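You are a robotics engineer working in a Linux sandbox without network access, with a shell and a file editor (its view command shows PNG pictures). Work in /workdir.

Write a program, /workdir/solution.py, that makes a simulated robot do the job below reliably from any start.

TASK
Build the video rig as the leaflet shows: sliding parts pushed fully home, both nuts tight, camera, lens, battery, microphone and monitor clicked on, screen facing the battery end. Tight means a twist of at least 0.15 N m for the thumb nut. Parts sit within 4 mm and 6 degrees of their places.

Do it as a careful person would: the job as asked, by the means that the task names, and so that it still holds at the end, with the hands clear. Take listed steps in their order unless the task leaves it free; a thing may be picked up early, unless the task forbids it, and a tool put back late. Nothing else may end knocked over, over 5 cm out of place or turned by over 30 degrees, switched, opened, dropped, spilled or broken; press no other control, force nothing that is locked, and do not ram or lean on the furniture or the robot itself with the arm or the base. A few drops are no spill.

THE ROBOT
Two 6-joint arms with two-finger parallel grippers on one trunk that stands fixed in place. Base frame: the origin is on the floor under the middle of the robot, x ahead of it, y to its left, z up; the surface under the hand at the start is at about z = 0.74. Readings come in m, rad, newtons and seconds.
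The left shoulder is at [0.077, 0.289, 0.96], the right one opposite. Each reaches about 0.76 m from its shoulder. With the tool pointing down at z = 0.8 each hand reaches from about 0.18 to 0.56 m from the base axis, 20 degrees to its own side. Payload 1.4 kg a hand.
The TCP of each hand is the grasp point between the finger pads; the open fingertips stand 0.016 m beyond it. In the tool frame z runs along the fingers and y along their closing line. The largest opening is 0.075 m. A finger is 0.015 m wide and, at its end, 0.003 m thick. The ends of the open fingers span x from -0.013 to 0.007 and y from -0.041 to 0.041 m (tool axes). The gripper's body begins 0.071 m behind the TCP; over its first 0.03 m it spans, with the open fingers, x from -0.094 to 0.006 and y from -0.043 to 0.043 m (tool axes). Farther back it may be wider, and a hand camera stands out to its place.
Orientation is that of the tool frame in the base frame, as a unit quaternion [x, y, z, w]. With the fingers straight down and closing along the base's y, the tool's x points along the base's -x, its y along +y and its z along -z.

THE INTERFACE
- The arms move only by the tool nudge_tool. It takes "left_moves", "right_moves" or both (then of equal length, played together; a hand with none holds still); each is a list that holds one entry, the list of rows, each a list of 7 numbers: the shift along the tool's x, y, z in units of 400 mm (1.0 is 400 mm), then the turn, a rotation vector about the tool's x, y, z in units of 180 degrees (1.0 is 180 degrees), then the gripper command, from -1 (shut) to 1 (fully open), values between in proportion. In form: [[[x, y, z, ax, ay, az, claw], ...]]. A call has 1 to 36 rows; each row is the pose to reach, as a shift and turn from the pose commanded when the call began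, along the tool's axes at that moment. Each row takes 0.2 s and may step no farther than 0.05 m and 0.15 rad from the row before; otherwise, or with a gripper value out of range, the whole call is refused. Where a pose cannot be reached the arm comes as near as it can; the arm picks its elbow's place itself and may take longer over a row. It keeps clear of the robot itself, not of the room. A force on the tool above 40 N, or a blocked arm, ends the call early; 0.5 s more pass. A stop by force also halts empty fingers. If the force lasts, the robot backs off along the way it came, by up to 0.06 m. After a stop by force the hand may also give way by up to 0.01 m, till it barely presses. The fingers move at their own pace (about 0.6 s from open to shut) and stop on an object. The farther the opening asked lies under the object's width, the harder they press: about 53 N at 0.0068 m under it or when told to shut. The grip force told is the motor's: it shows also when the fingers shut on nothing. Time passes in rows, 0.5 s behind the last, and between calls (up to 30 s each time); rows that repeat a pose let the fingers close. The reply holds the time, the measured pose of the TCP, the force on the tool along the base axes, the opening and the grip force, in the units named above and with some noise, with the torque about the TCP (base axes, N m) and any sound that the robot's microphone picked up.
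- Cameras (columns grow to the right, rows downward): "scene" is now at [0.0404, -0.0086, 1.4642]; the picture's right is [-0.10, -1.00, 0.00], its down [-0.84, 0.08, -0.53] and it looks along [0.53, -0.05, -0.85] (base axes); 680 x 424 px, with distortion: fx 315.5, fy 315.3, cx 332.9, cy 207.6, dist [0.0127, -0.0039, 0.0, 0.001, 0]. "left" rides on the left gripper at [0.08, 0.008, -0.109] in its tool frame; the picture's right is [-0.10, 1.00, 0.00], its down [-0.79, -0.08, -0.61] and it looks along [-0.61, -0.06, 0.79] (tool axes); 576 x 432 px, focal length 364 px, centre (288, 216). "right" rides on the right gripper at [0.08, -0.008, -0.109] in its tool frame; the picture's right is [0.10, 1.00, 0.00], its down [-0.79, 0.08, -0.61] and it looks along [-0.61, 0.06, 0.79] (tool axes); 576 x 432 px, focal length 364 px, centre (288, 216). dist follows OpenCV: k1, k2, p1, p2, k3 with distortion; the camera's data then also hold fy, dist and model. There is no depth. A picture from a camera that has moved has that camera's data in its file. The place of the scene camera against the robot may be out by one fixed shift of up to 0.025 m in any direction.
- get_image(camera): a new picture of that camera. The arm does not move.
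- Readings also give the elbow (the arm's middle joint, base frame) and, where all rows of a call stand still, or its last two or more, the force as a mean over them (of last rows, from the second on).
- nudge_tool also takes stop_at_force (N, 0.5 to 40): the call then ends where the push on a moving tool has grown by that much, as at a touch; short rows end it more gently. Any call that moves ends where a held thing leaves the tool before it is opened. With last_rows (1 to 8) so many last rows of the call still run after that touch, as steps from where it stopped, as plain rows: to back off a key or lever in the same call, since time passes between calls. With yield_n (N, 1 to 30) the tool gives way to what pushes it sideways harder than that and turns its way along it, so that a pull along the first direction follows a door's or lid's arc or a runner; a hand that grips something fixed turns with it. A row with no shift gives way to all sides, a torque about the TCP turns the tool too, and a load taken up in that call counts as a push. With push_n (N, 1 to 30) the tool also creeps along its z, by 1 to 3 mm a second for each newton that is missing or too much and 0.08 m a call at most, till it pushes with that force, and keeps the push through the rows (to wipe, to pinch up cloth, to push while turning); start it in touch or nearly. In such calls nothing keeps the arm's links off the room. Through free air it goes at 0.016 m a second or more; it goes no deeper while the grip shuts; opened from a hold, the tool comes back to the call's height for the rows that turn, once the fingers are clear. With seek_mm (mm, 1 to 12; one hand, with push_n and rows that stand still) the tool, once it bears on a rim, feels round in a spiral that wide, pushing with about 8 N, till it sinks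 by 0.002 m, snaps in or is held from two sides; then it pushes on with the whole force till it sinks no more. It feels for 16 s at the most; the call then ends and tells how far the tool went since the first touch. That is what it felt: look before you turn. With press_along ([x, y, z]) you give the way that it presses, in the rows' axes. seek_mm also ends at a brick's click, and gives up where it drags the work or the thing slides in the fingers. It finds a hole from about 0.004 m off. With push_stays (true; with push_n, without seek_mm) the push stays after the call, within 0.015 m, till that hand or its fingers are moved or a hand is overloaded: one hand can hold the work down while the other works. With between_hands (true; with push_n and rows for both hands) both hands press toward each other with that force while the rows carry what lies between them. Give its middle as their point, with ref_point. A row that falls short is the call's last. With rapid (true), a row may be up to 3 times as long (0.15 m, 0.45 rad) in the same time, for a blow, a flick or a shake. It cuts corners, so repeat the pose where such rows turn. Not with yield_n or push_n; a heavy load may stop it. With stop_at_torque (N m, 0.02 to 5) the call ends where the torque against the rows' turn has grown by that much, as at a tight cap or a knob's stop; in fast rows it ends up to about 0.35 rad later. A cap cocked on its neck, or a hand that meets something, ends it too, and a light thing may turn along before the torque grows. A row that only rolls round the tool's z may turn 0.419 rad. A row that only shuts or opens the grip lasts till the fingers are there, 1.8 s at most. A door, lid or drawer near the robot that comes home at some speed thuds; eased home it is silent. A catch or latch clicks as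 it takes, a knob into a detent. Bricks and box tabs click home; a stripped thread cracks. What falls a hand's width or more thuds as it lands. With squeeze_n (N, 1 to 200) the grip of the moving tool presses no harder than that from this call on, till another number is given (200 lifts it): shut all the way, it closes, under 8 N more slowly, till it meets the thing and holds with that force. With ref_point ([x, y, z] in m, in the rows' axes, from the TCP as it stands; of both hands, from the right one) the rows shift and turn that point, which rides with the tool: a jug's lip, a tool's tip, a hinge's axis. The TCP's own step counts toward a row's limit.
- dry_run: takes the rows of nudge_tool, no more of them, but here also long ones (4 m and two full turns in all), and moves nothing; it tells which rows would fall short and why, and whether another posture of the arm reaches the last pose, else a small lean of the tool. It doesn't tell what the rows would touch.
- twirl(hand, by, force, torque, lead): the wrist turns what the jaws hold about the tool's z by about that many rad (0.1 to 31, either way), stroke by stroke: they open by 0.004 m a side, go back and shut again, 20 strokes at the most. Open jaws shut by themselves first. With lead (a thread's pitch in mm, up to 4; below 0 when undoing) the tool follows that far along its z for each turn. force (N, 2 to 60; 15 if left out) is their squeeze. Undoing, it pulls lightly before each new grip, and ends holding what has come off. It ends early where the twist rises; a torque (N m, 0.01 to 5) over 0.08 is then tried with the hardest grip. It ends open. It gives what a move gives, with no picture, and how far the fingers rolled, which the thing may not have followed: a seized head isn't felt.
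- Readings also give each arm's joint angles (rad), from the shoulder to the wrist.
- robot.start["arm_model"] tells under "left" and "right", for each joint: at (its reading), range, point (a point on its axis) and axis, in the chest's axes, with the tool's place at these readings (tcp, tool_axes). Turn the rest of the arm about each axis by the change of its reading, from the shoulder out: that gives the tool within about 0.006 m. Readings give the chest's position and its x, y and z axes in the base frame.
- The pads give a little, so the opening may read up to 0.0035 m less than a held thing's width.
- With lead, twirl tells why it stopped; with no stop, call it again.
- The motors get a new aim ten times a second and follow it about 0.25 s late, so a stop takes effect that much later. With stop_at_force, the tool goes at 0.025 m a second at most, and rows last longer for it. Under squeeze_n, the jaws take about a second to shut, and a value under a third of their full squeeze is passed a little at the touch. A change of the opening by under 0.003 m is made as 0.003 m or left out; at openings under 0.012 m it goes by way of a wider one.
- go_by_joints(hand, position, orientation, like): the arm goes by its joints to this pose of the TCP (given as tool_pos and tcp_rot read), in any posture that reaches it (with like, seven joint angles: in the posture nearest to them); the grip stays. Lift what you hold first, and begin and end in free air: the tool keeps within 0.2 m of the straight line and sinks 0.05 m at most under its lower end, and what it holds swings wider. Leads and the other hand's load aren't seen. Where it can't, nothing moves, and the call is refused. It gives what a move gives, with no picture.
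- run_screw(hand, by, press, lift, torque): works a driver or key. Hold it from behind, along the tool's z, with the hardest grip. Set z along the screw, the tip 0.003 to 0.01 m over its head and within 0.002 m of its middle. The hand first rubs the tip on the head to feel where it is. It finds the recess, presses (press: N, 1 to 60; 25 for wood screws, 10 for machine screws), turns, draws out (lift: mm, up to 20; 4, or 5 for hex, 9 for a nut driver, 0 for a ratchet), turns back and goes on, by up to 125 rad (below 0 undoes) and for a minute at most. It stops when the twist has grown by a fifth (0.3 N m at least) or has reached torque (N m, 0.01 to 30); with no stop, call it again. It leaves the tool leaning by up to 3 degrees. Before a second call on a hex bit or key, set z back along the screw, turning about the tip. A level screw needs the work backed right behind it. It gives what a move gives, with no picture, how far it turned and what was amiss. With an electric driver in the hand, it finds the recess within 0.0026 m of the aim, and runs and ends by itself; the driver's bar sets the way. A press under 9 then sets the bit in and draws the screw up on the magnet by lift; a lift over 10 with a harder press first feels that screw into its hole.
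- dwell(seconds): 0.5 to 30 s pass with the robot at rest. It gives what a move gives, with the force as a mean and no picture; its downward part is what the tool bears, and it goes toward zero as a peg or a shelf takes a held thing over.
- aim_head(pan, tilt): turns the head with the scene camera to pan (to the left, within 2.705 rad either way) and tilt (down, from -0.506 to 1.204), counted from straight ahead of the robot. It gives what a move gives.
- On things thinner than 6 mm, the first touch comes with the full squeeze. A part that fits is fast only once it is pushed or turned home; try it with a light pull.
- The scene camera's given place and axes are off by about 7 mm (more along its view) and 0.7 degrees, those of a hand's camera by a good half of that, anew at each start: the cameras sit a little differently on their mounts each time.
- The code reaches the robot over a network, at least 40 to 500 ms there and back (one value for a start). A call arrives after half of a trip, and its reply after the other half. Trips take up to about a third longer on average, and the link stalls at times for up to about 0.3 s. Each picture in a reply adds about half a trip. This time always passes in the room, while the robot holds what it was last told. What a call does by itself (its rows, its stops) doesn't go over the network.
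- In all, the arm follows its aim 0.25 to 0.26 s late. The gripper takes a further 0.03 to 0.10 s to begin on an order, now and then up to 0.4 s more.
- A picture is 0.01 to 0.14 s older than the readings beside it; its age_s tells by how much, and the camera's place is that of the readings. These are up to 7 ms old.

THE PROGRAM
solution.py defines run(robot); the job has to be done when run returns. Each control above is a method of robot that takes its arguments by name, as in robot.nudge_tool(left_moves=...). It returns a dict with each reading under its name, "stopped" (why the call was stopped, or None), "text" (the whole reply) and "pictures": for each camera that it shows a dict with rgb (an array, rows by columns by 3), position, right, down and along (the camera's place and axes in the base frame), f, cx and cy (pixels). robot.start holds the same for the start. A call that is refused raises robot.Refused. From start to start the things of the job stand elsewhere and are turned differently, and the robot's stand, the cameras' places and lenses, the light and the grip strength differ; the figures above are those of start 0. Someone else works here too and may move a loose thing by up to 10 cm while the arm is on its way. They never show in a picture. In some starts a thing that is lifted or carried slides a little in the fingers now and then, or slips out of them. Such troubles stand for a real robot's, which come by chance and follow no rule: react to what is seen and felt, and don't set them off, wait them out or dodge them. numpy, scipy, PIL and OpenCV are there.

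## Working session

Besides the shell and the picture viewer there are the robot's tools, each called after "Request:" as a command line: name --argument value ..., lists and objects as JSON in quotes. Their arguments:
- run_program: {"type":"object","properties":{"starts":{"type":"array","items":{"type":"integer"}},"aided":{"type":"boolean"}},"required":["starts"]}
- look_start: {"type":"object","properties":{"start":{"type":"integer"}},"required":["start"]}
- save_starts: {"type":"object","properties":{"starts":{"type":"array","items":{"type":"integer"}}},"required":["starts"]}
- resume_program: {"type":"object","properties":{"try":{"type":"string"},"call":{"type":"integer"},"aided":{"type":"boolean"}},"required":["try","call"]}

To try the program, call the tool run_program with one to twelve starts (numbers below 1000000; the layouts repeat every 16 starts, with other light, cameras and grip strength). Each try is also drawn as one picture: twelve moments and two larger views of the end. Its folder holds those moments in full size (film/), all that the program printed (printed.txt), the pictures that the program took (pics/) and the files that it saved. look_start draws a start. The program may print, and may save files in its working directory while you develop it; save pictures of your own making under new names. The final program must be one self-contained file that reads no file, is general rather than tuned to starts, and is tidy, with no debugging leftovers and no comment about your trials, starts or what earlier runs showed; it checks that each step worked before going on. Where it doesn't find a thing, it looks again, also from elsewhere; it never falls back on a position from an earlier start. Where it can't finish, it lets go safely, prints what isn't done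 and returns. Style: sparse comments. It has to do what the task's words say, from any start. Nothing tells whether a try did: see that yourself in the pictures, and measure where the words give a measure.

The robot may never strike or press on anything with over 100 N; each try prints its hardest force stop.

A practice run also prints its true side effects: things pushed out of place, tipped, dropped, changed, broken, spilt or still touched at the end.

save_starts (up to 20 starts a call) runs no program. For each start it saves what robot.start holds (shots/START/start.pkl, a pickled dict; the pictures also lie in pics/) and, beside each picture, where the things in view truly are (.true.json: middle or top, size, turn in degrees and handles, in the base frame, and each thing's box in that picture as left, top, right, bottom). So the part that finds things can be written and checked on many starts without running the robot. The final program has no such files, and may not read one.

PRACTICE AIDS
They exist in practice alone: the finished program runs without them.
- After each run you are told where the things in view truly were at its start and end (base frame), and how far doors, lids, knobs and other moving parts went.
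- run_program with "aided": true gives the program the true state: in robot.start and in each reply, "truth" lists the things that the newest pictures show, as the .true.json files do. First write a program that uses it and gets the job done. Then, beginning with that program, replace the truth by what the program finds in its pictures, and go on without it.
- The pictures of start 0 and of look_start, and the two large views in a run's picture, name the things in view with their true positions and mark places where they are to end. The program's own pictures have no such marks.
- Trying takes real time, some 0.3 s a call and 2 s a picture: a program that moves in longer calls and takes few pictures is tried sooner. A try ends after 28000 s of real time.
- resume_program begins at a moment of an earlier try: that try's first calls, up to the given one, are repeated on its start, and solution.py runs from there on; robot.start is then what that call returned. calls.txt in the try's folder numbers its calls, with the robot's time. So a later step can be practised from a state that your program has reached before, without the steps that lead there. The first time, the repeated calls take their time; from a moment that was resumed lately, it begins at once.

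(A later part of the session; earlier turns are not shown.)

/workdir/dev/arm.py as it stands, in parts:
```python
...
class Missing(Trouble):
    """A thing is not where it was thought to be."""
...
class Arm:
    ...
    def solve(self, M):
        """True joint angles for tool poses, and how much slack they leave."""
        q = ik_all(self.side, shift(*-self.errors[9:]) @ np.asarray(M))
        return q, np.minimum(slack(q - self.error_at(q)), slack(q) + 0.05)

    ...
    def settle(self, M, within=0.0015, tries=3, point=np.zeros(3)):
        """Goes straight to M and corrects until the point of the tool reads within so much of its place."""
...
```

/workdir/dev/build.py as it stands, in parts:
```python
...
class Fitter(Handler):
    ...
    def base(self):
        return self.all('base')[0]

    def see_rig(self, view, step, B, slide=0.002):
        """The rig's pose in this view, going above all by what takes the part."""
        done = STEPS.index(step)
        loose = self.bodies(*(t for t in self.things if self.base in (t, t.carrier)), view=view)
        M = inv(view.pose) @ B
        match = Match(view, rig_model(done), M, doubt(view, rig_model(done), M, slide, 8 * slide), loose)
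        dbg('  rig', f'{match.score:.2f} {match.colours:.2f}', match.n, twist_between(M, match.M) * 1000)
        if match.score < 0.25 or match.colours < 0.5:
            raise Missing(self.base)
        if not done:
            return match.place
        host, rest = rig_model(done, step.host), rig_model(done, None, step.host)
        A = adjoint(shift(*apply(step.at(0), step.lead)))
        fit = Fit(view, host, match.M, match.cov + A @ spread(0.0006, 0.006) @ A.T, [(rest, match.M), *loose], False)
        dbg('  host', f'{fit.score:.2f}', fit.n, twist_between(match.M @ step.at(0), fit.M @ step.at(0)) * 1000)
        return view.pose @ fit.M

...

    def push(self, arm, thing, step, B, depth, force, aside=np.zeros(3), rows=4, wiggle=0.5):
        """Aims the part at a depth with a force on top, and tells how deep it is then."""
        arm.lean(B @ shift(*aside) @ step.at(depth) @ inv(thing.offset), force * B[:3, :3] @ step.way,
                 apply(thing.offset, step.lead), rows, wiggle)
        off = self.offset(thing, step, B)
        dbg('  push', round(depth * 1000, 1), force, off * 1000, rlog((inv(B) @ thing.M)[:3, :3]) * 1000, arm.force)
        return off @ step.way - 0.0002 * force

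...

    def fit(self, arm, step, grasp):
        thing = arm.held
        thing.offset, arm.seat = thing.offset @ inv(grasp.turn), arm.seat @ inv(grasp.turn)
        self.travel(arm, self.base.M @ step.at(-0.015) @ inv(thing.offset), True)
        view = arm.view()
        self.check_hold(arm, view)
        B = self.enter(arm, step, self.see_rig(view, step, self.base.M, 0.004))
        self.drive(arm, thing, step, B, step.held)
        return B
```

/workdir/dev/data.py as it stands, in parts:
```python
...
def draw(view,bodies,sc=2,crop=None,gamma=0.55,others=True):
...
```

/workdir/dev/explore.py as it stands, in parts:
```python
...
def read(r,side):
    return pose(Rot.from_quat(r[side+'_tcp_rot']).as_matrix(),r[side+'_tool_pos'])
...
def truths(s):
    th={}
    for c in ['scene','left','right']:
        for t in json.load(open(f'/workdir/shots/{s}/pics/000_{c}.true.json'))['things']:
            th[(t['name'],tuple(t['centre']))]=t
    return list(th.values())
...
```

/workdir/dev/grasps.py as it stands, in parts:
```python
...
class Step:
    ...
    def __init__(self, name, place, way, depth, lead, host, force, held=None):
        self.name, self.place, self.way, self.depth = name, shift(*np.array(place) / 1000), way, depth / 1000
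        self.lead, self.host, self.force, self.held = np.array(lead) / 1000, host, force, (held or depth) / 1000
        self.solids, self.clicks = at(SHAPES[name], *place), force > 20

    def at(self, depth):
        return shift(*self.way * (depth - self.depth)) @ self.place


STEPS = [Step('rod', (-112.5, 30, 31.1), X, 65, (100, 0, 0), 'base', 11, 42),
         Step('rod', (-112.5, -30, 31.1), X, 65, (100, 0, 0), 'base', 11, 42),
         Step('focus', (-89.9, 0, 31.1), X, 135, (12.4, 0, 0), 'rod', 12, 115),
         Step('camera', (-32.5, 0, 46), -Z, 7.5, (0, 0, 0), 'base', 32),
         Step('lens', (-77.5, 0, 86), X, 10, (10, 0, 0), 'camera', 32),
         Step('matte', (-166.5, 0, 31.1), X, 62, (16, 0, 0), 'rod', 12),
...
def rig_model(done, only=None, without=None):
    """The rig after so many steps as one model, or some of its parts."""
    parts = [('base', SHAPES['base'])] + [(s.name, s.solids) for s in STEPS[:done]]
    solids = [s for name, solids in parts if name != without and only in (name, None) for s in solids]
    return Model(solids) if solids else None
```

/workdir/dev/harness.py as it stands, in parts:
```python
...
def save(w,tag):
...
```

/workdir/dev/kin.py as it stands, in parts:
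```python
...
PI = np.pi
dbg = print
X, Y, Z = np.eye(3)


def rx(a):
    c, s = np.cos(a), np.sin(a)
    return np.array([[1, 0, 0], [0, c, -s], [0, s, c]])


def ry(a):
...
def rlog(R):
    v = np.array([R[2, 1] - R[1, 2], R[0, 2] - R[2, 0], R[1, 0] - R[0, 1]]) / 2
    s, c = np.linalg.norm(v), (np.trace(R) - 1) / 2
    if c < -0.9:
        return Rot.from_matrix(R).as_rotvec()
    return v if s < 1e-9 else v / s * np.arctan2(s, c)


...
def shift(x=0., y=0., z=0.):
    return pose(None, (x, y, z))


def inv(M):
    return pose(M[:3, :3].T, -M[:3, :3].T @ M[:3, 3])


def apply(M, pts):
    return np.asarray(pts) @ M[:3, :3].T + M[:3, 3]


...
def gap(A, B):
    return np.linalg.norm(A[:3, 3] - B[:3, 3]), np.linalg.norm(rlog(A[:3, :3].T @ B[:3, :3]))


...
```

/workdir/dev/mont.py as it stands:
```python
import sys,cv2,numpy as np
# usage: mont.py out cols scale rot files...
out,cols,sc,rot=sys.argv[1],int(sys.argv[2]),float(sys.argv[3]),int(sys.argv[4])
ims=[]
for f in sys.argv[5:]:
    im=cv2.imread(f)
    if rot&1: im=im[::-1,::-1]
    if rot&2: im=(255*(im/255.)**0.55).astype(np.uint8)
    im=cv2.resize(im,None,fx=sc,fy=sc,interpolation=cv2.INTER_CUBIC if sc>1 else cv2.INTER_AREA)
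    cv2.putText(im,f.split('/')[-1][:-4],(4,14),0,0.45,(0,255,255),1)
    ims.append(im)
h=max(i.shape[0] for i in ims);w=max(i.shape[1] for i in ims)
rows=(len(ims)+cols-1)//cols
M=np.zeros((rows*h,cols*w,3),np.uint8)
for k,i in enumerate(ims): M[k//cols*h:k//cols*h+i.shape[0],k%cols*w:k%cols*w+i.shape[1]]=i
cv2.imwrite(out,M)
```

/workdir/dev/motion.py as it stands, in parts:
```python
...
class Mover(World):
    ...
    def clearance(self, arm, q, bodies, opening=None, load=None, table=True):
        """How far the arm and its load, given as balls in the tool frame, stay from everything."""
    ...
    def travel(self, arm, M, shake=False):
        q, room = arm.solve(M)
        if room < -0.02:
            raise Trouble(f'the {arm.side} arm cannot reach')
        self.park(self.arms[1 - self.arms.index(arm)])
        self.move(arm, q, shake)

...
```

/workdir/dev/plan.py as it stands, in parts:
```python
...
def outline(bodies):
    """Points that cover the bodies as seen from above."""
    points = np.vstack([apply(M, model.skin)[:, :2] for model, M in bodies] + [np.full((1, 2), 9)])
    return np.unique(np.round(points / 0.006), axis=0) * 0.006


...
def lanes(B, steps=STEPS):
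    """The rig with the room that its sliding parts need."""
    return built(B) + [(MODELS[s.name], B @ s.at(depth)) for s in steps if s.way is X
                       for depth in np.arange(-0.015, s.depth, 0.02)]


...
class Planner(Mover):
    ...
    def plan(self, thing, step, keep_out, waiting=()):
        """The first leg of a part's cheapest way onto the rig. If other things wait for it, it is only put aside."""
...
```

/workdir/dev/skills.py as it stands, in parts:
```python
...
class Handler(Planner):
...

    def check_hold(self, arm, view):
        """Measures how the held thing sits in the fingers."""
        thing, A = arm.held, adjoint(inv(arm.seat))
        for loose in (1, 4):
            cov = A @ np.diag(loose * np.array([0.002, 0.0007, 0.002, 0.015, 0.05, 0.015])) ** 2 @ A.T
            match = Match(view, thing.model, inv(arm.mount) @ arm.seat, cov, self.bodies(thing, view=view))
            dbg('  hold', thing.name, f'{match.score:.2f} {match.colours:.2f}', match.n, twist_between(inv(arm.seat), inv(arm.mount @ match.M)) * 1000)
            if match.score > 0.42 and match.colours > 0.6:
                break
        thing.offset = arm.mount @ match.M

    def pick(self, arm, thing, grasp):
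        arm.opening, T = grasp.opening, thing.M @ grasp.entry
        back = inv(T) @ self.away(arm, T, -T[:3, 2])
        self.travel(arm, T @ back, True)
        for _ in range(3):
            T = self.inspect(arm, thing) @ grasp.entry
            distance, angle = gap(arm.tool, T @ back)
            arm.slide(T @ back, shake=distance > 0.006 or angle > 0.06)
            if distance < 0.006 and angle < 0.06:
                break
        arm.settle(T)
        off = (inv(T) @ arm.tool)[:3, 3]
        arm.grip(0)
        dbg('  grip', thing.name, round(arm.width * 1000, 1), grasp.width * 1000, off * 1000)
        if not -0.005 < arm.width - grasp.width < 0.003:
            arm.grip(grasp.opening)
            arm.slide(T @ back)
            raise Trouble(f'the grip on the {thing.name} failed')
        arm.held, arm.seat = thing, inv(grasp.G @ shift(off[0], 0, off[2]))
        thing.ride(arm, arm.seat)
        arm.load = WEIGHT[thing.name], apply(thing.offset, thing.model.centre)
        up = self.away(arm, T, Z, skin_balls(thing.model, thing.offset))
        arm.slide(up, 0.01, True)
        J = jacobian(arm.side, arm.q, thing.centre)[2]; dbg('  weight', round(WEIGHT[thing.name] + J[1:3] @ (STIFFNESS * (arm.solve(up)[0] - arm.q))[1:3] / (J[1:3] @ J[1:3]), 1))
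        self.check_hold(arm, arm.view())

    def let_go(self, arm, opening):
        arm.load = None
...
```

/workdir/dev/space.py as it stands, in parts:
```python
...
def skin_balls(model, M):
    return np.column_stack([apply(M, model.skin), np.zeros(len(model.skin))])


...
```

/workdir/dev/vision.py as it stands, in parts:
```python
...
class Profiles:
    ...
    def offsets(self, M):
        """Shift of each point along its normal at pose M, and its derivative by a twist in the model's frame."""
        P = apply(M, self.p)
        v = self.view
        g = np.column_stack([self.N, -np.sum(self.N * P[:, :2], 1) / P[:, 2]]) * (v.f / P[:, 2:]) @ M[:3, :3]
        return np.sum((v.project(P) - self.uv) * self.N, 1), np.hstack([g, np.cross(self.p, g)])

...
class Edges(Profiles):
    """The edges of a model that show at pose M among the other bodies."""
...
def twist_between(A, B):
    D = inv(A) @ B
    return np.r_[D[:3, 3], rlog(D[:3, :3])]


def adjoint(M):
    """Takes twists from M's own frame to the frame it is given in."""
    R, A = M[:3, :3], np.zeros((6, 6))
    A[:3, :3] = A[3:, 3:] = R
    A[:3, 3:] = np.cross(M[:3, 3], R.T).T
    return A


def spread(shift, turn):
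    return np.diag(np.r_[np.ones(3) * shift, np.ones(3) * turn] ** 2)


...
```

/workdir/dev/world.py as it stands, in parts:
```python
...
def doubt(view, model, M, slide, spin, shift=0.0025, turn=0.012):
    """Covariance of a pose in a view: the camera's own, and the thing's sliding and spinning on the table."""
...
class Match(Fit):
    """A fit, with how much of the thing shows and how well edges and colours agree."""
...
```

```bash
cd /workdir; head -120 runs/023_start4/printed.txt | cut -c1-150
```

```text
[0.6 0.2]
[ck survey call 38]
rod 0.0 left True
  see rod 0.60 0.58 [ 4.1  5.4 -0.3  3.6 -4.6  1.7] []
  see rod 0.60 0.56 [ 0.5  0.1 -0.7  0.2 -0.5 -0.9] []
  grip rod 13.7 15.0 [ 1.1  0.3 -0.8]
  weight 2.9
  hold rod 0.93 0.93 108 [-0.   0.4  1.1 -1.8 -9.7 -4.4]
  hold rod 0.75 0.91 109 [-0.1  0.4  0.3 -1.8  4.9 -3.7]
  rig 0.59 1.00 53 [-0.  -3.4  3.1 -7.2 -5.   9. ]
  hold rod 0.76 0.91 110 [-0.1  0.3  0.3 -1.8  4.2 -3.4]
  rig 0.58 0.87 60 [-0.3 -0.2  0.4  1.2  0.9 -1. ]
  line [-4.3  0.6 -0.8] [-1.4  4.5  2.6]
  hold rod 0.76 0.91 110 [-0.1  0.3  0.2 -1.8  5.3 -3.3]
  rig 0.46 0.96 58 [ -0.2   0.8  -2.2 -19.3   3.5  23.7]
  line [-3.3  0.2  2.7] [ 20.3  -3.4 -24.1]
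  hold rod 0.77 0.91 111 [-0.2  0.4  0.3 -1.8  6.1 -3.3]
  rig 0.49 0.96 62 [  0.3   0.4  -3.2 -25.1   0.7  25.3]
  line [-3.4  0.5  3.5] [ 22.9  -3.3 -24.7]
  hold rod 0.73 0.89 110 [-0.1  0.3  0.2 -1.8  5.8 -2.4]
  rig 0.40 0.92 71 [  0.4  -0.6  -2.6 -18.7  -0.9  17. ]
  line [-3.5  1.5  2.9] [ 17.7   1.1 -16.5]
  push 4.0 1.5 [9.3 1.3 5.6] [  7.6 -28.6  -5.2] [-4.   1.4  0.9]
  push 29.3 2 [22.   0.2  4.5] [ 1.1 20.8 -3.1] [-1.9  4.7  0.5]
  push 41.6 2 [23.   0.4  3. ] [-1.1 56.4 -5.3] [-2.3  8.1  1.8]
  push 42.0 4 [23.9  0.2  2.9] [-2.2 59.5 -7.8] [1.1 6.8 1. ]
  push 42.0 6 [25.1  0.4  2.9] [ -2.5  57.7 -10.1] [-1.4  8.5 -0.3]
  push 42.0 8 [26.4  0.3  3.1] [ -3.2  54.1 -13.5] [ 0.3 11.3 -1.7]
  push 42.0 10 [27.7  0.5  3.2] [ -5.8  49.5 -15.5] [ 1.9 10.7 -1.7]
  push 47.7 2 [31.5  1.1  2.8] [ 0.5 56.7  0.5] [-0.9  5.   1.9]
  push 51.1 4 [32.9  0.8  2.8] [ 0.9 64.8  3.2] [1.2 8.3 2.6]
  push 52.1 6 [34.   0.7  2.8] [-1.9 66.4 -1.2] [2.  8.1 1.8]
  push 52.8 8 [35.5  0.7  3.2] [-0.4 63.7 -3.7] [ 0.7 10.8  1.7]
  push 53.9 10 [37.1  0.7  3.5] [ 4.3 67.1 -3.8] [ 1.5 10.6  0.1]
  push 65.0 11 [39.1  0.6  2.8] [-2.3 92.4 -9.8] [-1.5 15.8  0.1]
[ck rod0 call 91]
rod 0.0 left True
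  see rod 0.56 0.56 [ 0.5  5.   1.3  2.9 -1.3 18.7] []
  see rod 0.54 0.56 [-0.2 -0.1  1.  -0.2 -1.   0.2] []
  grip rod 13.7 15.0 [0.2 0.2 0.8]
  weight 1.3
  hold rod 0.93 0.87 112 [-0.1  0.3 -0.2 -1.4  5.   4.3]
  hold rod 0.63 0.86 111 [-0.2  0.3 -0.6 -1.3 13.7  0.4]
  rig 0.61 0.77 330 [ 2.3 -3.   1.3 -0.4 -2.5 13.5]
  host 0.73 147 [-0.8  0.6  0.5 -1.4  0.1 -6.2]
  hold rod 0.57 0.90 111 [-0.7  0.8 -3.  -3.5 48.   7.4]
  rig 0.61 0.79 406 [ 0.9  1.2  0.3  0.  -0.5  8.9]
  host 0.68 212 [-0.7  0.6  0.5  0.1  1.  -6.4]
  line [-4.6 -0.2 -0.5] [ -1.  -33.7   4.5]
  hold rod 0.57 0.88 111 [-0.7  0.7 -2.8 -3.2 46.1  6.3]
  rig 0.62 0.85 404 [ 1.7  0.6 -2.4  1.   2.9  6.9]
  host 0.65 216 [-0.4  1.   0.4 -0.1  3.  -7.8]
  line [-5.9 -0.5  2. ] [-0.6 -3.7  0.8]
  hold rod 0.66 0.91 109 [-0.1  0.3 -0.8 -1.5 13.8 -0.2]
  rig 0.62 0.85 393 [-0.2  0.1  1.  -0.8 -5.3  7.1]
  host 0.67 206 [-0.7  0.7  0.6 -0.8  1.1 -6.4]
  line [-3.1  0.8 -1.3] [ 3.  36.2 -4.9]
  hold rod 0.66 0.89 109 [-0.3  0.3 -0.6 -1.4 14.4 -0.6]
  rig 0.60 0.81 404 [-0.6  0.6 -0.3 -1.1  0.7  7.9]
  host 0.70 208 [-0.3  0.9  0.3  0.5  1.5 -7.2]
  line [-3.7  0.1  0.6] [ 0.2 -2.6 -1.8]
  push 4.0 1.5 [ 3.2 -1.3  2.1] [-2.7 -3.6  6.4] [ 1.8  0.6 -2.6]
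  push 4.0 4 [12.4 -1.5  3. ] [ -7.7 -32.7  -3.8] [-0.8  1.1 -2.4]
  push 32.4 2 [37.  -1.7  2.6] [ -5.3 -24.5  -6. ] [-3.5  3.2 -2.1]
  push 42.0 2 [41.1 -1.5  2. ] [ -4.7 -15.2  -1.8] [-1.5  3.2 -2.3]
  push 61.1 2 [65.  -2.9  3.1] [ -6.9 -19.4  -8. ] [-2.9  3.4  0.2]
  push 65.0 11 [70.1 -2.1  4.6] [-13.8 -21.6  -7.8] [-1.3  9.8 -3.3]
[ck rod1 call 131]
focus 0.8822264679524137 left True
  see focus 0.70 0.80 [-1.2  1.7  0.2 -2.1 -0.9  0.7] []
  grip focus 24.5 24.8 [0.1 0.1 0.9]
  weight 1.6
  hold focus 0.75 0.95 254 [-0.3  0.2  0.1  1.3  2.4 -9.2]
[ck focusheld call 141]
  hold focus 0.70 0.97 254 [-0.3  0.2  0.1  0.3  2.6 -8.3]
  rig 0.53 0.75 279 [  0.5  -2.   -5.1 -24.1 -17.9  16.5]
  host 0.61 256 [ 0.1  0.  -0.7 -3.9 -7.6  1.4]
  hold focus 0.70 0.95 254 [-0.3  0.3  0.1 -2.2  5.4 -6.1]
  rig 0.43 0.74 262 [  0.7   2.3  -4.7 -23.   -6.   12.8]
  host 0.54 242 [-0.2 -0.3 -0.6 -4.6 -8.3  7. ]
  line [-10.8   6.   14.8] [ 52.5  41.6 -17.8]
  hold focus 0.72 0.95 240 [-0.3  0.2  0.1 -8.5 26.  -2.2]
  rig 0.52 0.72 267 [  0.3  -1.4   2.5  -2.2 -10.3   0.3]
  host 0.57 245 [ 0.  -0.1 -0.  -1.4 -3.3 -0.1]
  line [-8.6  5.2 13.9] [43.9 40.  -1.6]
  hold focus 0.68 0.97 240 [ -0.4   0.2  -0.1 -10.7  60.8  -2.4]
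  rig 0.51 0.84 278 [  2.5  -1.5   1.9   3.3 -22.9 -13.7]
  host 0.57 254 [ 0.   0.2 -0.5 -1.1 -5.7 -3.2]
  line [-9.2  1.3 17.3] [51.2 51.2  8.9]
  hold focus 0.25 0.68 242 [ 0.8 -0.3  0.8 -8.4 58.6  5.7]
  hold focus 0.27 0.76 254 [  2.    0.3  -1.9 -15.1 122.2  -5.2]
  rig 0.56 0.84 277 [  0.8  -1.3   3.4  -4.7 -16.5  -4.5]
  host 0.63 248 [ 0.1  0.  -0.6  0.1 -8.1 -0.4]
  line [-8.1 -0.6 13.6] [59.6 52.5 -5.1]
  push 4.0 1.5 [-0.6 -7.8 14.5] [-23.3  30.6  -5.7] [-0.6  7.3 14. ]
  push 4.0 4 [ 0.3 -8.7 13.4] [-33.7  25.4 -12.6] [ 0.2  9.3 15.6]
  push -5.0 0 [-1.9 -9.  12.3] [-32.2  16.9 -15.9] [ 4.3  4.2 14.3]
  hold focus 0.21 0.59 249 [ 3.  -0.4 -0.1  0.  56.1  9.7]
  hold focus 0.23 0.60 263 [ 4.4 -0.2 -2.5  2.6 93.6  4.8]
  rig 0.57 0.84 287 [ -2.6   0.    5.1  36.2 -12.4   1.8]
  host 0.70 220 [-0.2  0.4 -0.  -3.  -1.3 -5.5]
  line [ -0.  -10.    5.7] [-115.9   32.2   10. ]
  hold focus 0.19 0.59 241 [ 5.2  0.3 -2.2 22.9 60.8 -6.5]
  hold focus 0.20 0.57 240 [ 5.3  0.2 -2.2 26.9 61.9 -6.7]
  rig 0.60 0.92 327 [ -2.9  -2.1   2.3   1.1  11.1 -10.9]
  host 0.68 224 [ 0.1  0.   0.5  2.1  3.3 -1.1]
  line [  2.9 -12.3   2.3] [-93.9  -1.   13.2]
  hold focus 0.16 0.57 238 [ 5.3 -0.  -2.1 17.4 55.1  4.2]
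  hold focus 0.18 0.59 257 [ 6.3  0.1 -3.7 -1.6 76.   2.4]
  rig 0.47 0.80 371 [-2.8  0.3 -1.1 -5.  10.9  2.5]
  host 0.55 233 [-0.2 -0.4  0.4 -0.9 -5.3  3. ]
  line [  3.6 -11.2   1.4] [-38.  -47.6  29.6]
  hold focus 0.16 0.58 235 [ 4.6  0.2 -5.4  4.3 13.7 -3. ]
  hold focus 0.20 0.58 266 [  8.7  -0.1  -1.    3.5 171.3   4.8]
  rig 0.54 0.79 266 [ -2.1  -1.5   1.9 -18.3  11.  -12. ]
  host 0.60 218 [-0.2 -0.1  0.6  2.5  2.   0.9]
  line [ -3.9 -10.2  -0.9] [57.4 -0.4 13.8]
  push 4.0 1.5 [-0.1 -6.2 -3.9] [-20.6   6.4 -13.5] [-4.8  0.4  0.3]
  push 4.0 4 [ 4.4 -6.1 -3.8] [-22.2  -4.9  -9.3] [0.4 0.  0.9]
  push 24.4 2 [10.8 -6.6 -5.2] [-24.5  34.3 -32.1] [-1.1  3.1  0.9]
```

View /workdir/runs/023_start4/film.png

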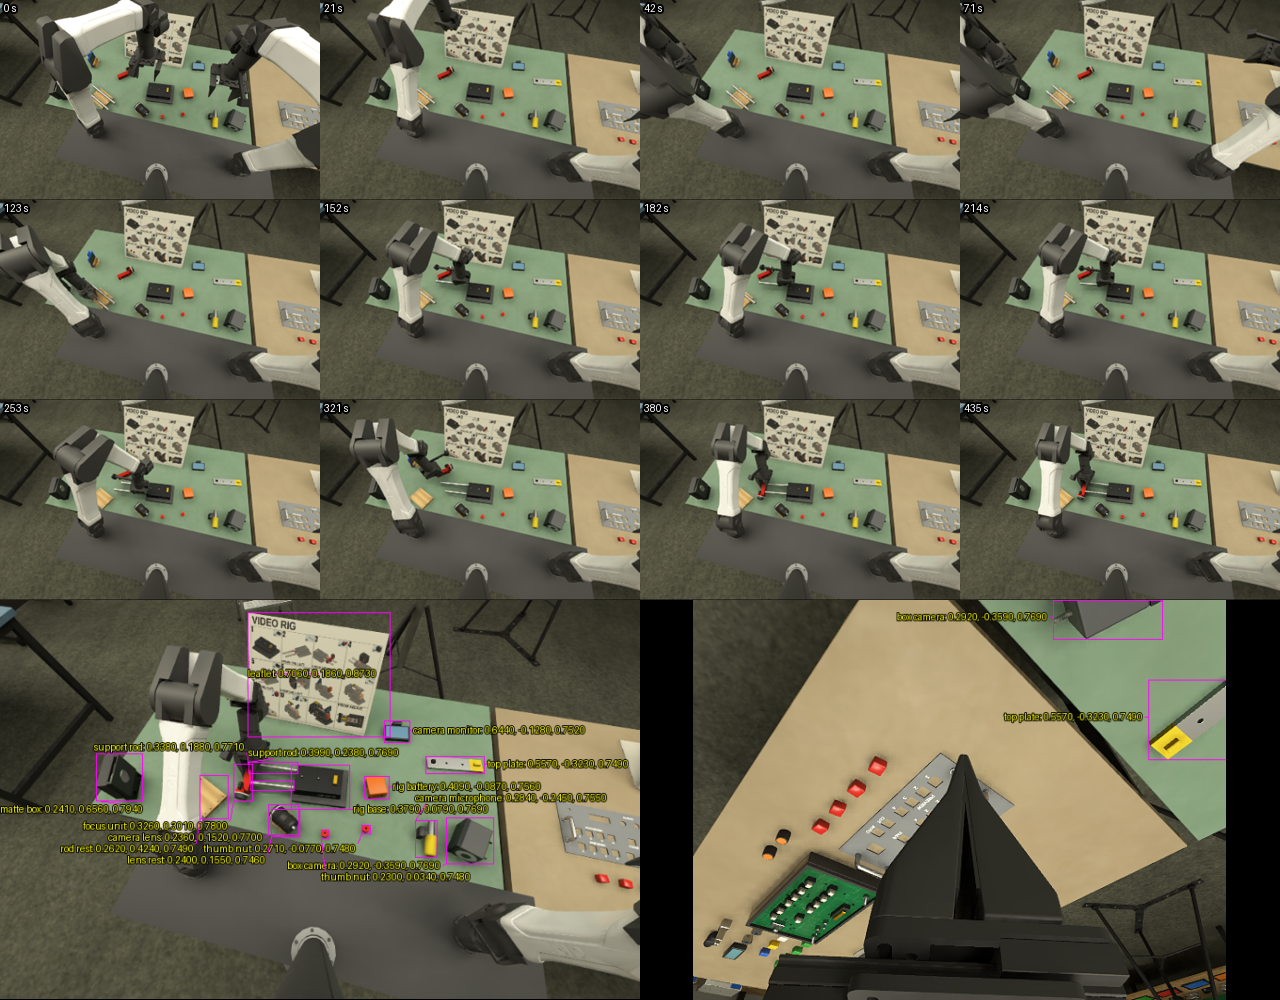

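```bash
cd /workdir; ls runs/023_start4/pics/*.png | sed 's/.*\///' | tr '\n' ' '
```

```text
000_left.png 000_right.png 000_scene.png 006_left.png 009_left.png 011_left.png 014_left.png 016_left.png 019_left.png 023_left.png 025_left.png 029_right.png 032_right.png 034_right.png 037_right.png 039_right.png 042_right.png 046_right.png 048_right.png 052_left.png 055_left.png 062_left.png 065_left.png 071_left.png 077_left.png 083_left.png 088_left.png 115_left.png 118_left.png 126_left.png 128_left.png 133_left.png 137_left.png 139_left.png 144_left.png 162_left.png 170_left.png 173_left.png 179_left.png 184_left.png 190_left.png 195_left.png 204_left.png 209_left.png 215_left.png 220_left.png 
```

```bash
cd /workdir; P=runs/023_start4/pics; python dev/mont.py tmp/a.png 3 1.1 2 $P/065_left.png $P/071_left.png $P/088_left.png $P/128_left.png $P/144_left.png $P/173_left.png
```

```text
(no output)
```

View /workdir/tmp/a.png

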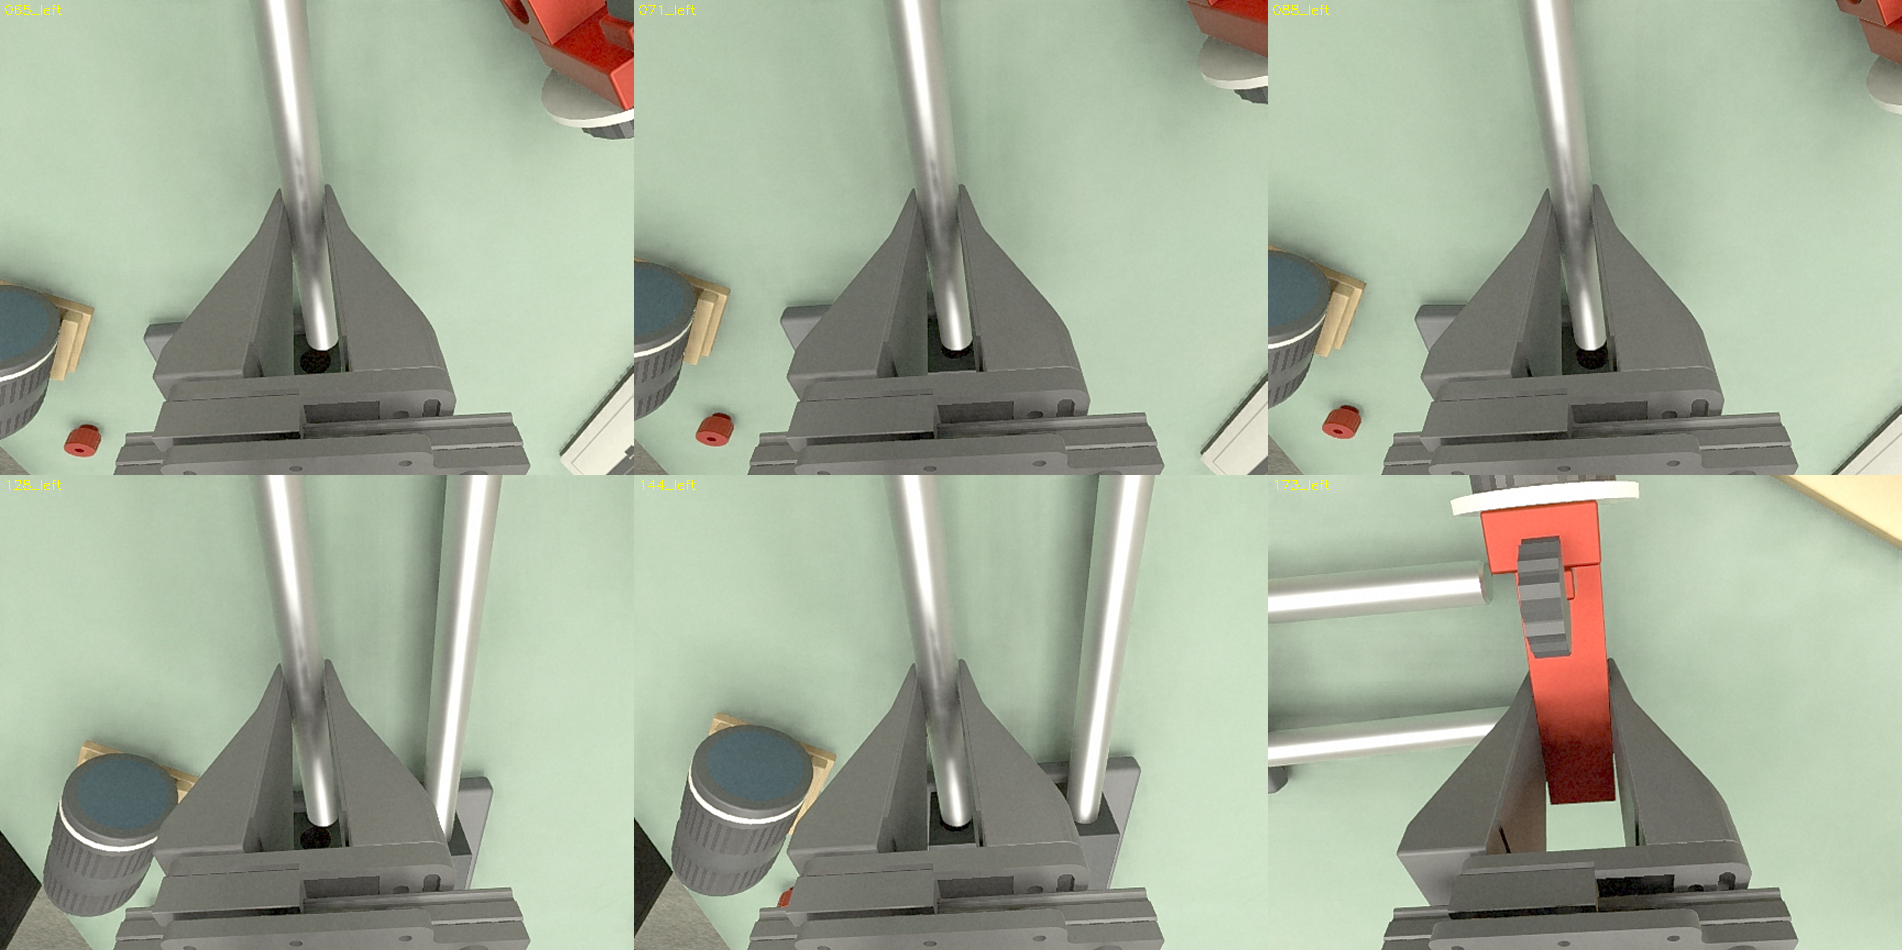

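```bash
cd /workdir/dev; export OMP_NUM_THREADS=1 OPENBLAS_NUM_THREADS=1
python - <<'E'
s=open('skills.py').read()
a=s.index('    def check_hold'); b=s.index('    def pick')
s=s[:a]+'''    def check_hold(self, arm, view):
        """Measures how the held thing sits in the fingers. Only a much better fit counts as a slip."""
        thing, A, others = arm.held, adjoint(inv(arm.seat)), self.bodies(arm.held, view=view)
        tight, *loose = (Match(view, thing.model, inv(arm.mount) @ arm.seat,
                               A @ np.diag(np.array([slide, 0.6, slide, 8, turn, 8]) / 1000) ** 2 @ A.T, others)
                         for slide, turn in ((1, 12), (3, 70), (7, 250)))
        best = max(loose, key=lambda m: m.score * m.colours)
        dbg('  hold', thing.name, *(f'{m.score:.2f}/{m.colours:.2f}' for m in (tight, *loose)), tight.n, twist_between(inv(arm.seat), inv(arm.mount @ tight.M)) * 1000)
        thing.offset = arm.mount @ tight.M
        if best.score * best.colours > tight.score * tight.colours + 0.1:
            dbg('  SLIP', twist_between(inv(arm.seat), inv(arm.mount @ best.M)) * 1000)
            thing.offset = arm.seat = arm.mount @ best.M

'''+s[b:]
s=s.replace("        self.check_hold(arm, arm.view())\n\n    def let_go","        arm.glance = arm.view()\n        self.check_hold(arm, arm.glance)\n\n    def let_go")
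open('skills.py','w').write(s)
s=open('build.py').read()
a=s.index('    def see_rig'); b=s.index('    def push')
s=s[:a]+'''    def loose(self, view):
        return self.bodies(*(t for t in self.things if self.base in (t, t.carrier)), view=view)

    def vantage(self, arm, step, T):
        """A tool pose near T from which the rig shows well past the hand and its load."""
        model, thing = rig_model(STEPS.index(step)), arm.held
        held, A = [(thing.model, inv(arm.mount) @ thing.offset)], adjoint(shift(*-step.mouth))
        load, found = skin_balls(thing.model, thing.offset), []
        for move in itertools.product((-0.12, -0.06, 0, 0.06, 0.12), (-0.1, -0.05, 0, 0.05, 0.1), (0.01, 0.05)):
            q, room = arm.solve(shift(*move) @ T)
            if room > 0.02 and self.clearance(arm, q, self.bodies(thing), load=load) > 0.012:
                M = inv(arm.at(q) @ arm.mount) @ self.base.M
                e = Edges(arm.glance, model, M, held, 2, 300)
                if e.n >= 8:
                    J = e.offsets(M)[1] / np.sqrt(1 + 0.4 * np.bincount(e.group)[e.group, None])
                    cov = A @ np.linalg.inv(J.T @ J + np.linalg.inv(spread(0.003, 0.02))) @ A.T
                    found.append((np.diag(cov) @ [1, 1, 1, 0.01, 0.01, 0.01] + 5e-5 * np.dot(move, move), move))
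        dbg('  vantage', [(round(np.sqrt(c) * 1000, 2), m) for c, m in sorted(found)[:2]], [round(np.sqrt(c) * 1000, 2) for c, m in found if m[:2] == (0, 0)])
        return shift(*min(found, default=(0, 0.01 * Z))[1]) @ T

    def see_rig(self, view, step):
        """The rig's pose in this view."""
        model, M = rig_model(STEPS.index(step)), inv(view.pose) @ self.base.M
        match = Match(view, model, M, doubt(view, model, M, 0.004, 0.03), self.loose(view))
        dbg('  rig', f'{match.score:.2f} {match.colours:.2f}', match.n, twist_between(M, match.M) * 1000); shot(view, [(model, match.M)] + self.loose(view))
        if match.score < 0.25 or match.colours < 0.5:
            raise Missing(self.base)
        return match.place

    def see_host(self, view, step, B):
        """The rig's pose as the part that takes the new one shows it, given that it is close to B."""
        host, rest = rig_model(STEPS.index(step), step.host), rig_model(STEPS.index(step), None, step.host)
        M, A = inv(view.pose) @ B, adjoint(shift(*step.mouth))
        others = [(rest, M)] * bool(rest) + self.loose(view)
        fit = Fit(view, host, M, A @ spread(0.001, 0.004) @ A.T, others)
        dbg('  host', f'{fit.score:.2f}', fit.n, twist_between(M @ shift(*step.mouth), fit.M @ shift(*step.mouth)) * 1000); shot(view, [(host, fit.M)] + others)
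        return view.pose @ fit.M

    def offset(self, thing, step, B):
        """Where the part's leading point is, counted from the mouth of its seat in the rig's axes."""
        return apply(inv(B) @ thing.M, step.lead) - step.mouth

    def line_up(self, arm, step, B, aside):
        thing, anchor = arm.held, B
        for k in range(4):
            arm.settle(B @ shift(*aside) @ step.at(-0.004) @ inv(thing.offset), 0.0005, 3, apply(thing.offset, step.lead))
            view = arm.view()
            self.check_hold(arm, view)
            B = self.see_host(view, step, anchor)
            off = self.offset(thing, step, B) - aside
            dbg('  line', off * 1000, rlog((inv(B) @ thing.M)[:3, :3]) * 1000)
            if np.linalg.norm(np.cross(off, step.way)) < 0.0007 and gap(B, thing.M)[1] < 0.02:
                break
        return B

'''+s[b:]
a=s.index('    def fit(')
s=s[:a]+'''    def bring(self, arm, step, grasp):
        thing = arm.held
        thing.offset, arm.seat = thing.offset @ inv(grasp.turn), arm.seat @ inv(grasp.turn)
        self.travel(arm, self.vantage(arm, step, self.base.M @ step.at(-0.012) @ inv(thing.offset)), True)
        view = arm.view()
        self.check_hold(arm, view)
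        B = self.see_host(view, step, self.see_rig(view, step))
        self.travel(arm, B @ step.at(-0.012) @ inv(thing.offset))
        return B
'''
open('build.py','w').write(s)
s=open('grasps.py').read()
s=s.replace("self.solids, self.clicks = at(SHAPES[name], *place), force > 20","self.solids, self.clicks, self.mouth = at(SHAPES[name], *place), force > 20, apply(self.at(0), self.lead)")
open('grasps.py','w').write(s)
s=open('kin.py').read()
s=s.replace("dbg = print\n","dbg = print\nSHOTS = []\n\n\ndef shot(view, bodies):\n    if SHOTS: SHOTS[0](view, bodies)\n\n\n")
open('kin.py','w').write(s)
s=open('harness.py').read()
s+='''def overlays():
    import kin,data,cv2
    n=[0]
    def f(view,bodies):
        bodies=[b for b in bodies if np.linalg.norm(b[1][:3,3])<0.4]
        cv2.imwrite(f'ov{n[0]:03d}.jpg',data.draw(view,bodies)[::-1,::-1]); print(f'    [ov{n[0]}]'); n[0]+=1
    kin.SHOTS.append(f)
'''
open('harness.py','w').write(s)
E
cat > ../solution.py <<'E'
import sys; sys.path.insert(0,'/workdir/dev')
from harness import *
from build import *
def run(robot):
    w=load(Fitter,robot,'/workdir/runs/023_start4/ck_survey.pkl'); overlays()
    keep=outline(lanes(w.site)); step=STEPS[0]
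    leg=min((w.plan(t,step,keep) for t in w.all(step.name) if t.lying),key=lambda l:l.cost)
    arm,thing=leg.arm,leg.thing
    w.pick(arm,thing,leg.grasp)
    B0=w.bring(arm,step,leg.grasp)
    B=w.line_up(arm,step,B0,np.zeros(3)); w.B=B; save(w,'lined')
    for force in (1.5,4):
        if w.push(arm,thing,step,B,0.004,force,rows=6)>0.003: break
    w.push(arm,thing,step,B,0.006,0,rows=6)
    view=arm.view(); w.check_hold(arm,view); B2=w.see_host(view,step,B0); print('seen',w.offset(thing,step,B2)*1000)
    print([(t['name'],t['centre'],t['yaw'],t['tilt']) for t in w.robot.truth if t['name'] in('support rod','rig base')])
E
grep -n "" ../runs/023_start4/calls.txt | sed -n 44,52p
```

```text
44:44 118.0 s nudge_tool
45:45 120.9 s nudge_tool
46:46 123.1 s nudge_tool
47:47 124.2 s nudge_tool
48:48 127.3 s nudge_tool
49:49 127.5 s get_image
50:50 135.6 s nudge_tool
51:51 135.8 s get_image
52:52 138.3 s nudge_tool
```

Request:
resume_program --try "023_start4" --call 38 --aided true

```text
start 4: the program ran to its end; ended at 135 s after 28 calls; force stops 0; side effects: wj rod0 is still touched; picture: runs/024_start4/film.png
truly, at the start (base frame, m): rig base middle [0.379, 0.08, 0.769], turned -85.0 degrees; support rod middle [0.238, 0.434, 0.759], turned 155.0 degrees; support rod middle [0.284, 0.413, 0.759], turned 155.0 degrees; focus unit middle [0.463, 0.334, 0.774], turned 43.0 degrees; matte box middle [0.241, 0.656, 0.794], turned -69.0 degrees; filter frame middle [0.507, 0.586, 0.795], turned -81.0 degrees; top plate middle [0.557, -0.323, 0.749], turned 98.0 degrees; box camera middle [0.292, -0.359, 0.769], turned -19.0 degrees; camera lens middle [0.236, 0.152, 0.77], turned 151.0 degrees; rig battery middle [0.409, -0.087,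 0.756], turned 19.0 degrees; thumb nut middle [0.271, -0.077, 0.748], turned 29.0 degrees; thumb nut middle [0.23, 0.034, 0.748], turned -156.0 degrees; camera microphone middle [0.284, -0.245, 0.755], turned 0.0 degrees; camera monitor middle [0.644, -0.128, 0.752], turned -172.0 degrees; lens rest middle [0.24, 0.155, 0.746], turned -119.0 degrees; rod rest middle [0.261, 0.424, 0.749], turned -115.0 degrees
truly, at the end (base frame, m): rig base middle [0.379, 0.08, 0.769], turned -85.0 degrees; support rod middle [0.392, 0.259, 0.777], turned -162.0 degrees; support rod middle [0.283, 0.413, 0.759], turned 155.0 degrees; focus unit middle [0.463, 0.334, 0.774], turned 43.0 degrees; matte box middle [0.241, 0.656, 0.794], turned -69.0 degrees; top plate middle [0.557, -0.323, 0.749], turned 98.0 degrees; box camera middle [0.292, -0.359, 0.769], turned -19.0 degrees; camera lens middle [0.236, 0.152, 0.77], turned 151.0 degrees; rig battery middle [0.409, -0.087, 0.756], turned 19.0 degrees; thumb nut middle [0.271, -0.077, 0.748], turned 29.0 degrees; thumb nut middle [0.23, 0.034, 0.748], turned -156.0 degrees; camera microphone middle [0.284, -0.245, 0.755], turned 0.0 degrees; camera monitor middle [0.644, -0.128, 0.752], turned -172.0 degrees; lens rest middle [0.24, 0.155, 0.746], turned -119.0 degrees; rod rest middle [0.261, 0.424, 0.749], turned -114.0 degrees; leaflet middle [0.706, 0.186, 0.873], turned -91.0 degrees
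  see rod 0.61 0.57 [ 3.9  5.1 -0.6  3.5 -3.6  0.5] []
  see rod 0.62 0.57 [ 0.9  0.1 -1.   0.3 -0.3 -1.9] []
  grip rod 13.7 15.0 [ 1.1  0.  -1. ]
  weight 2.9
  hold rod 0.92/0.98 0.95/0.95 0.95/0.98 109 [ 0.1  0.4  0.6 -0.9 -0.5 -1.9]
  vantage [(np.float64(1.13), (0.06, -0.1, 0.01)), (np.float64(1.22), (0.06, -0.05, 0.05))] [np.float64(3.82), np.float64(2.98)]
  hold rod 0.79/0.95 0.79/0.95 0.80/0.98 109 [ 0.   0.5  0.5 -1.   1.8 -2.1]
  rig 0.71 0.98 558 [ 1.3 -5.3  1.4 -7.2 -7.4  0.7]
    [ov0]
  host 0.71 558 [ 0.  -0.  -0.  -0.1 -0.1 -0. ]
    [ov1]
  hold rod 0.76/0.91 0.76/0.91 0.71/0.89 110 [ 0.2  0.4  0.3 -0.7  4.8 -2.6]
  host 0.61 51 [ 0.3  0.3  1.  -0.9  0.6  0.1]
    [ov2]
  line [-4.2 -1.1 -1.7] [-3.  -4.6  0.2]
  hold rod 0.75/0.91 0.74/0.91 0.74/0.88 110 [ 0.2  0.4  0.3 -0.8  4.8 -3.2]
  host 0.59 56 [ 0.   0.   1.3 -2.4  0.5 -0.1]
    [ov3]
  line [-3.5  0.2 -0.5] [ 3.5  1.1 -1.1]
[ck lined call 63]
  push 4.0 1.5 [ 5.6 -0.6  2.5] [-1.  -6.5 -0.6] [-2.1  1.7  0.5]
  push 6.0 0 [ 4.6 -0.9  1.5] [-0.9  5.4  0.1] [-3.5  3.3  0.5]
  hold rod 0.74/0.89 0.75/0.91 0.76/0.91 100 [ 0.   0.4  0.1 -0.7  1.6 -3.3]
  host 0.70 66 [ 0.9 -0.5  0.9 -0.8 -0.   1.2]
    [ov4]
seen [ 3.6 -0.3  1.5]
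[('rig base', [0.379, 0.08, 0.769], -85.0, 0), ('support rod', [0.392, 0.259, 0.777], -162.0, 90), ('support rod', [0.283, 0.413, 0.759], 155.0, 90)]
```

```bash
cd /workdir; python - <<'E'
import cv2,numpy as np
a=cv2.imread('runs/024_start4/ov000.jpg'); b=cv2.imread('runs/024_start4/ov004.jpg')
b=cv2.resize(b[430:862,400:760],None,fx=2,fy=2,interpolation=cv2.INTER_CUBIC)
cv2.imwrite('tmp/a.png',np.hstack([a,b]))
E
grep -n "rod" dev/geom.py | head; python - <<'E'
import sys; sys.path.insert(0,'/workdir/dev')
from data import *
print([t for t in truths(4) if 'rod' in t['name']][:3])
E
```

```text
44: 'mic':[(0,0,2),(2,1,0),(3,0,0)]+both(0,1),'monitor':both(1,1)+[(0,0,2),(1,1,2)],'rod rest':both(0,0)+both(0,1)+[(0,0,2)]}
49:    for s,i,l,v,C,th in views({'lens rest':'lens','filter rest':'filter','rod':'rod rest'}.get(name,name)):
[{'name': 'support rod', 'centre': [0.238, 0.434, 0.759], 'size': [0.015, 0.015, 0.2], 'yaw': 155.0, 'tilt': 90, 'foot_top_z': [0.752, 0.767]}, {'name': 'support rod', 'centre': [0.284, 0.413, 0.759], 'size': [0.015, 0.015, 0.2], 'yaw': 155.0, 'tilt': 90, 'foot_top_z': [0.752, 0.767]}, {'name': 'rod rest', 'centre': [0.261, 0.424, 0.749], 'size': [0.12, 0.09, 0.018], 'yaw': -115.0, 'tilt': 0, 'foot_top_z': [0.74, 0.758]}]
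```

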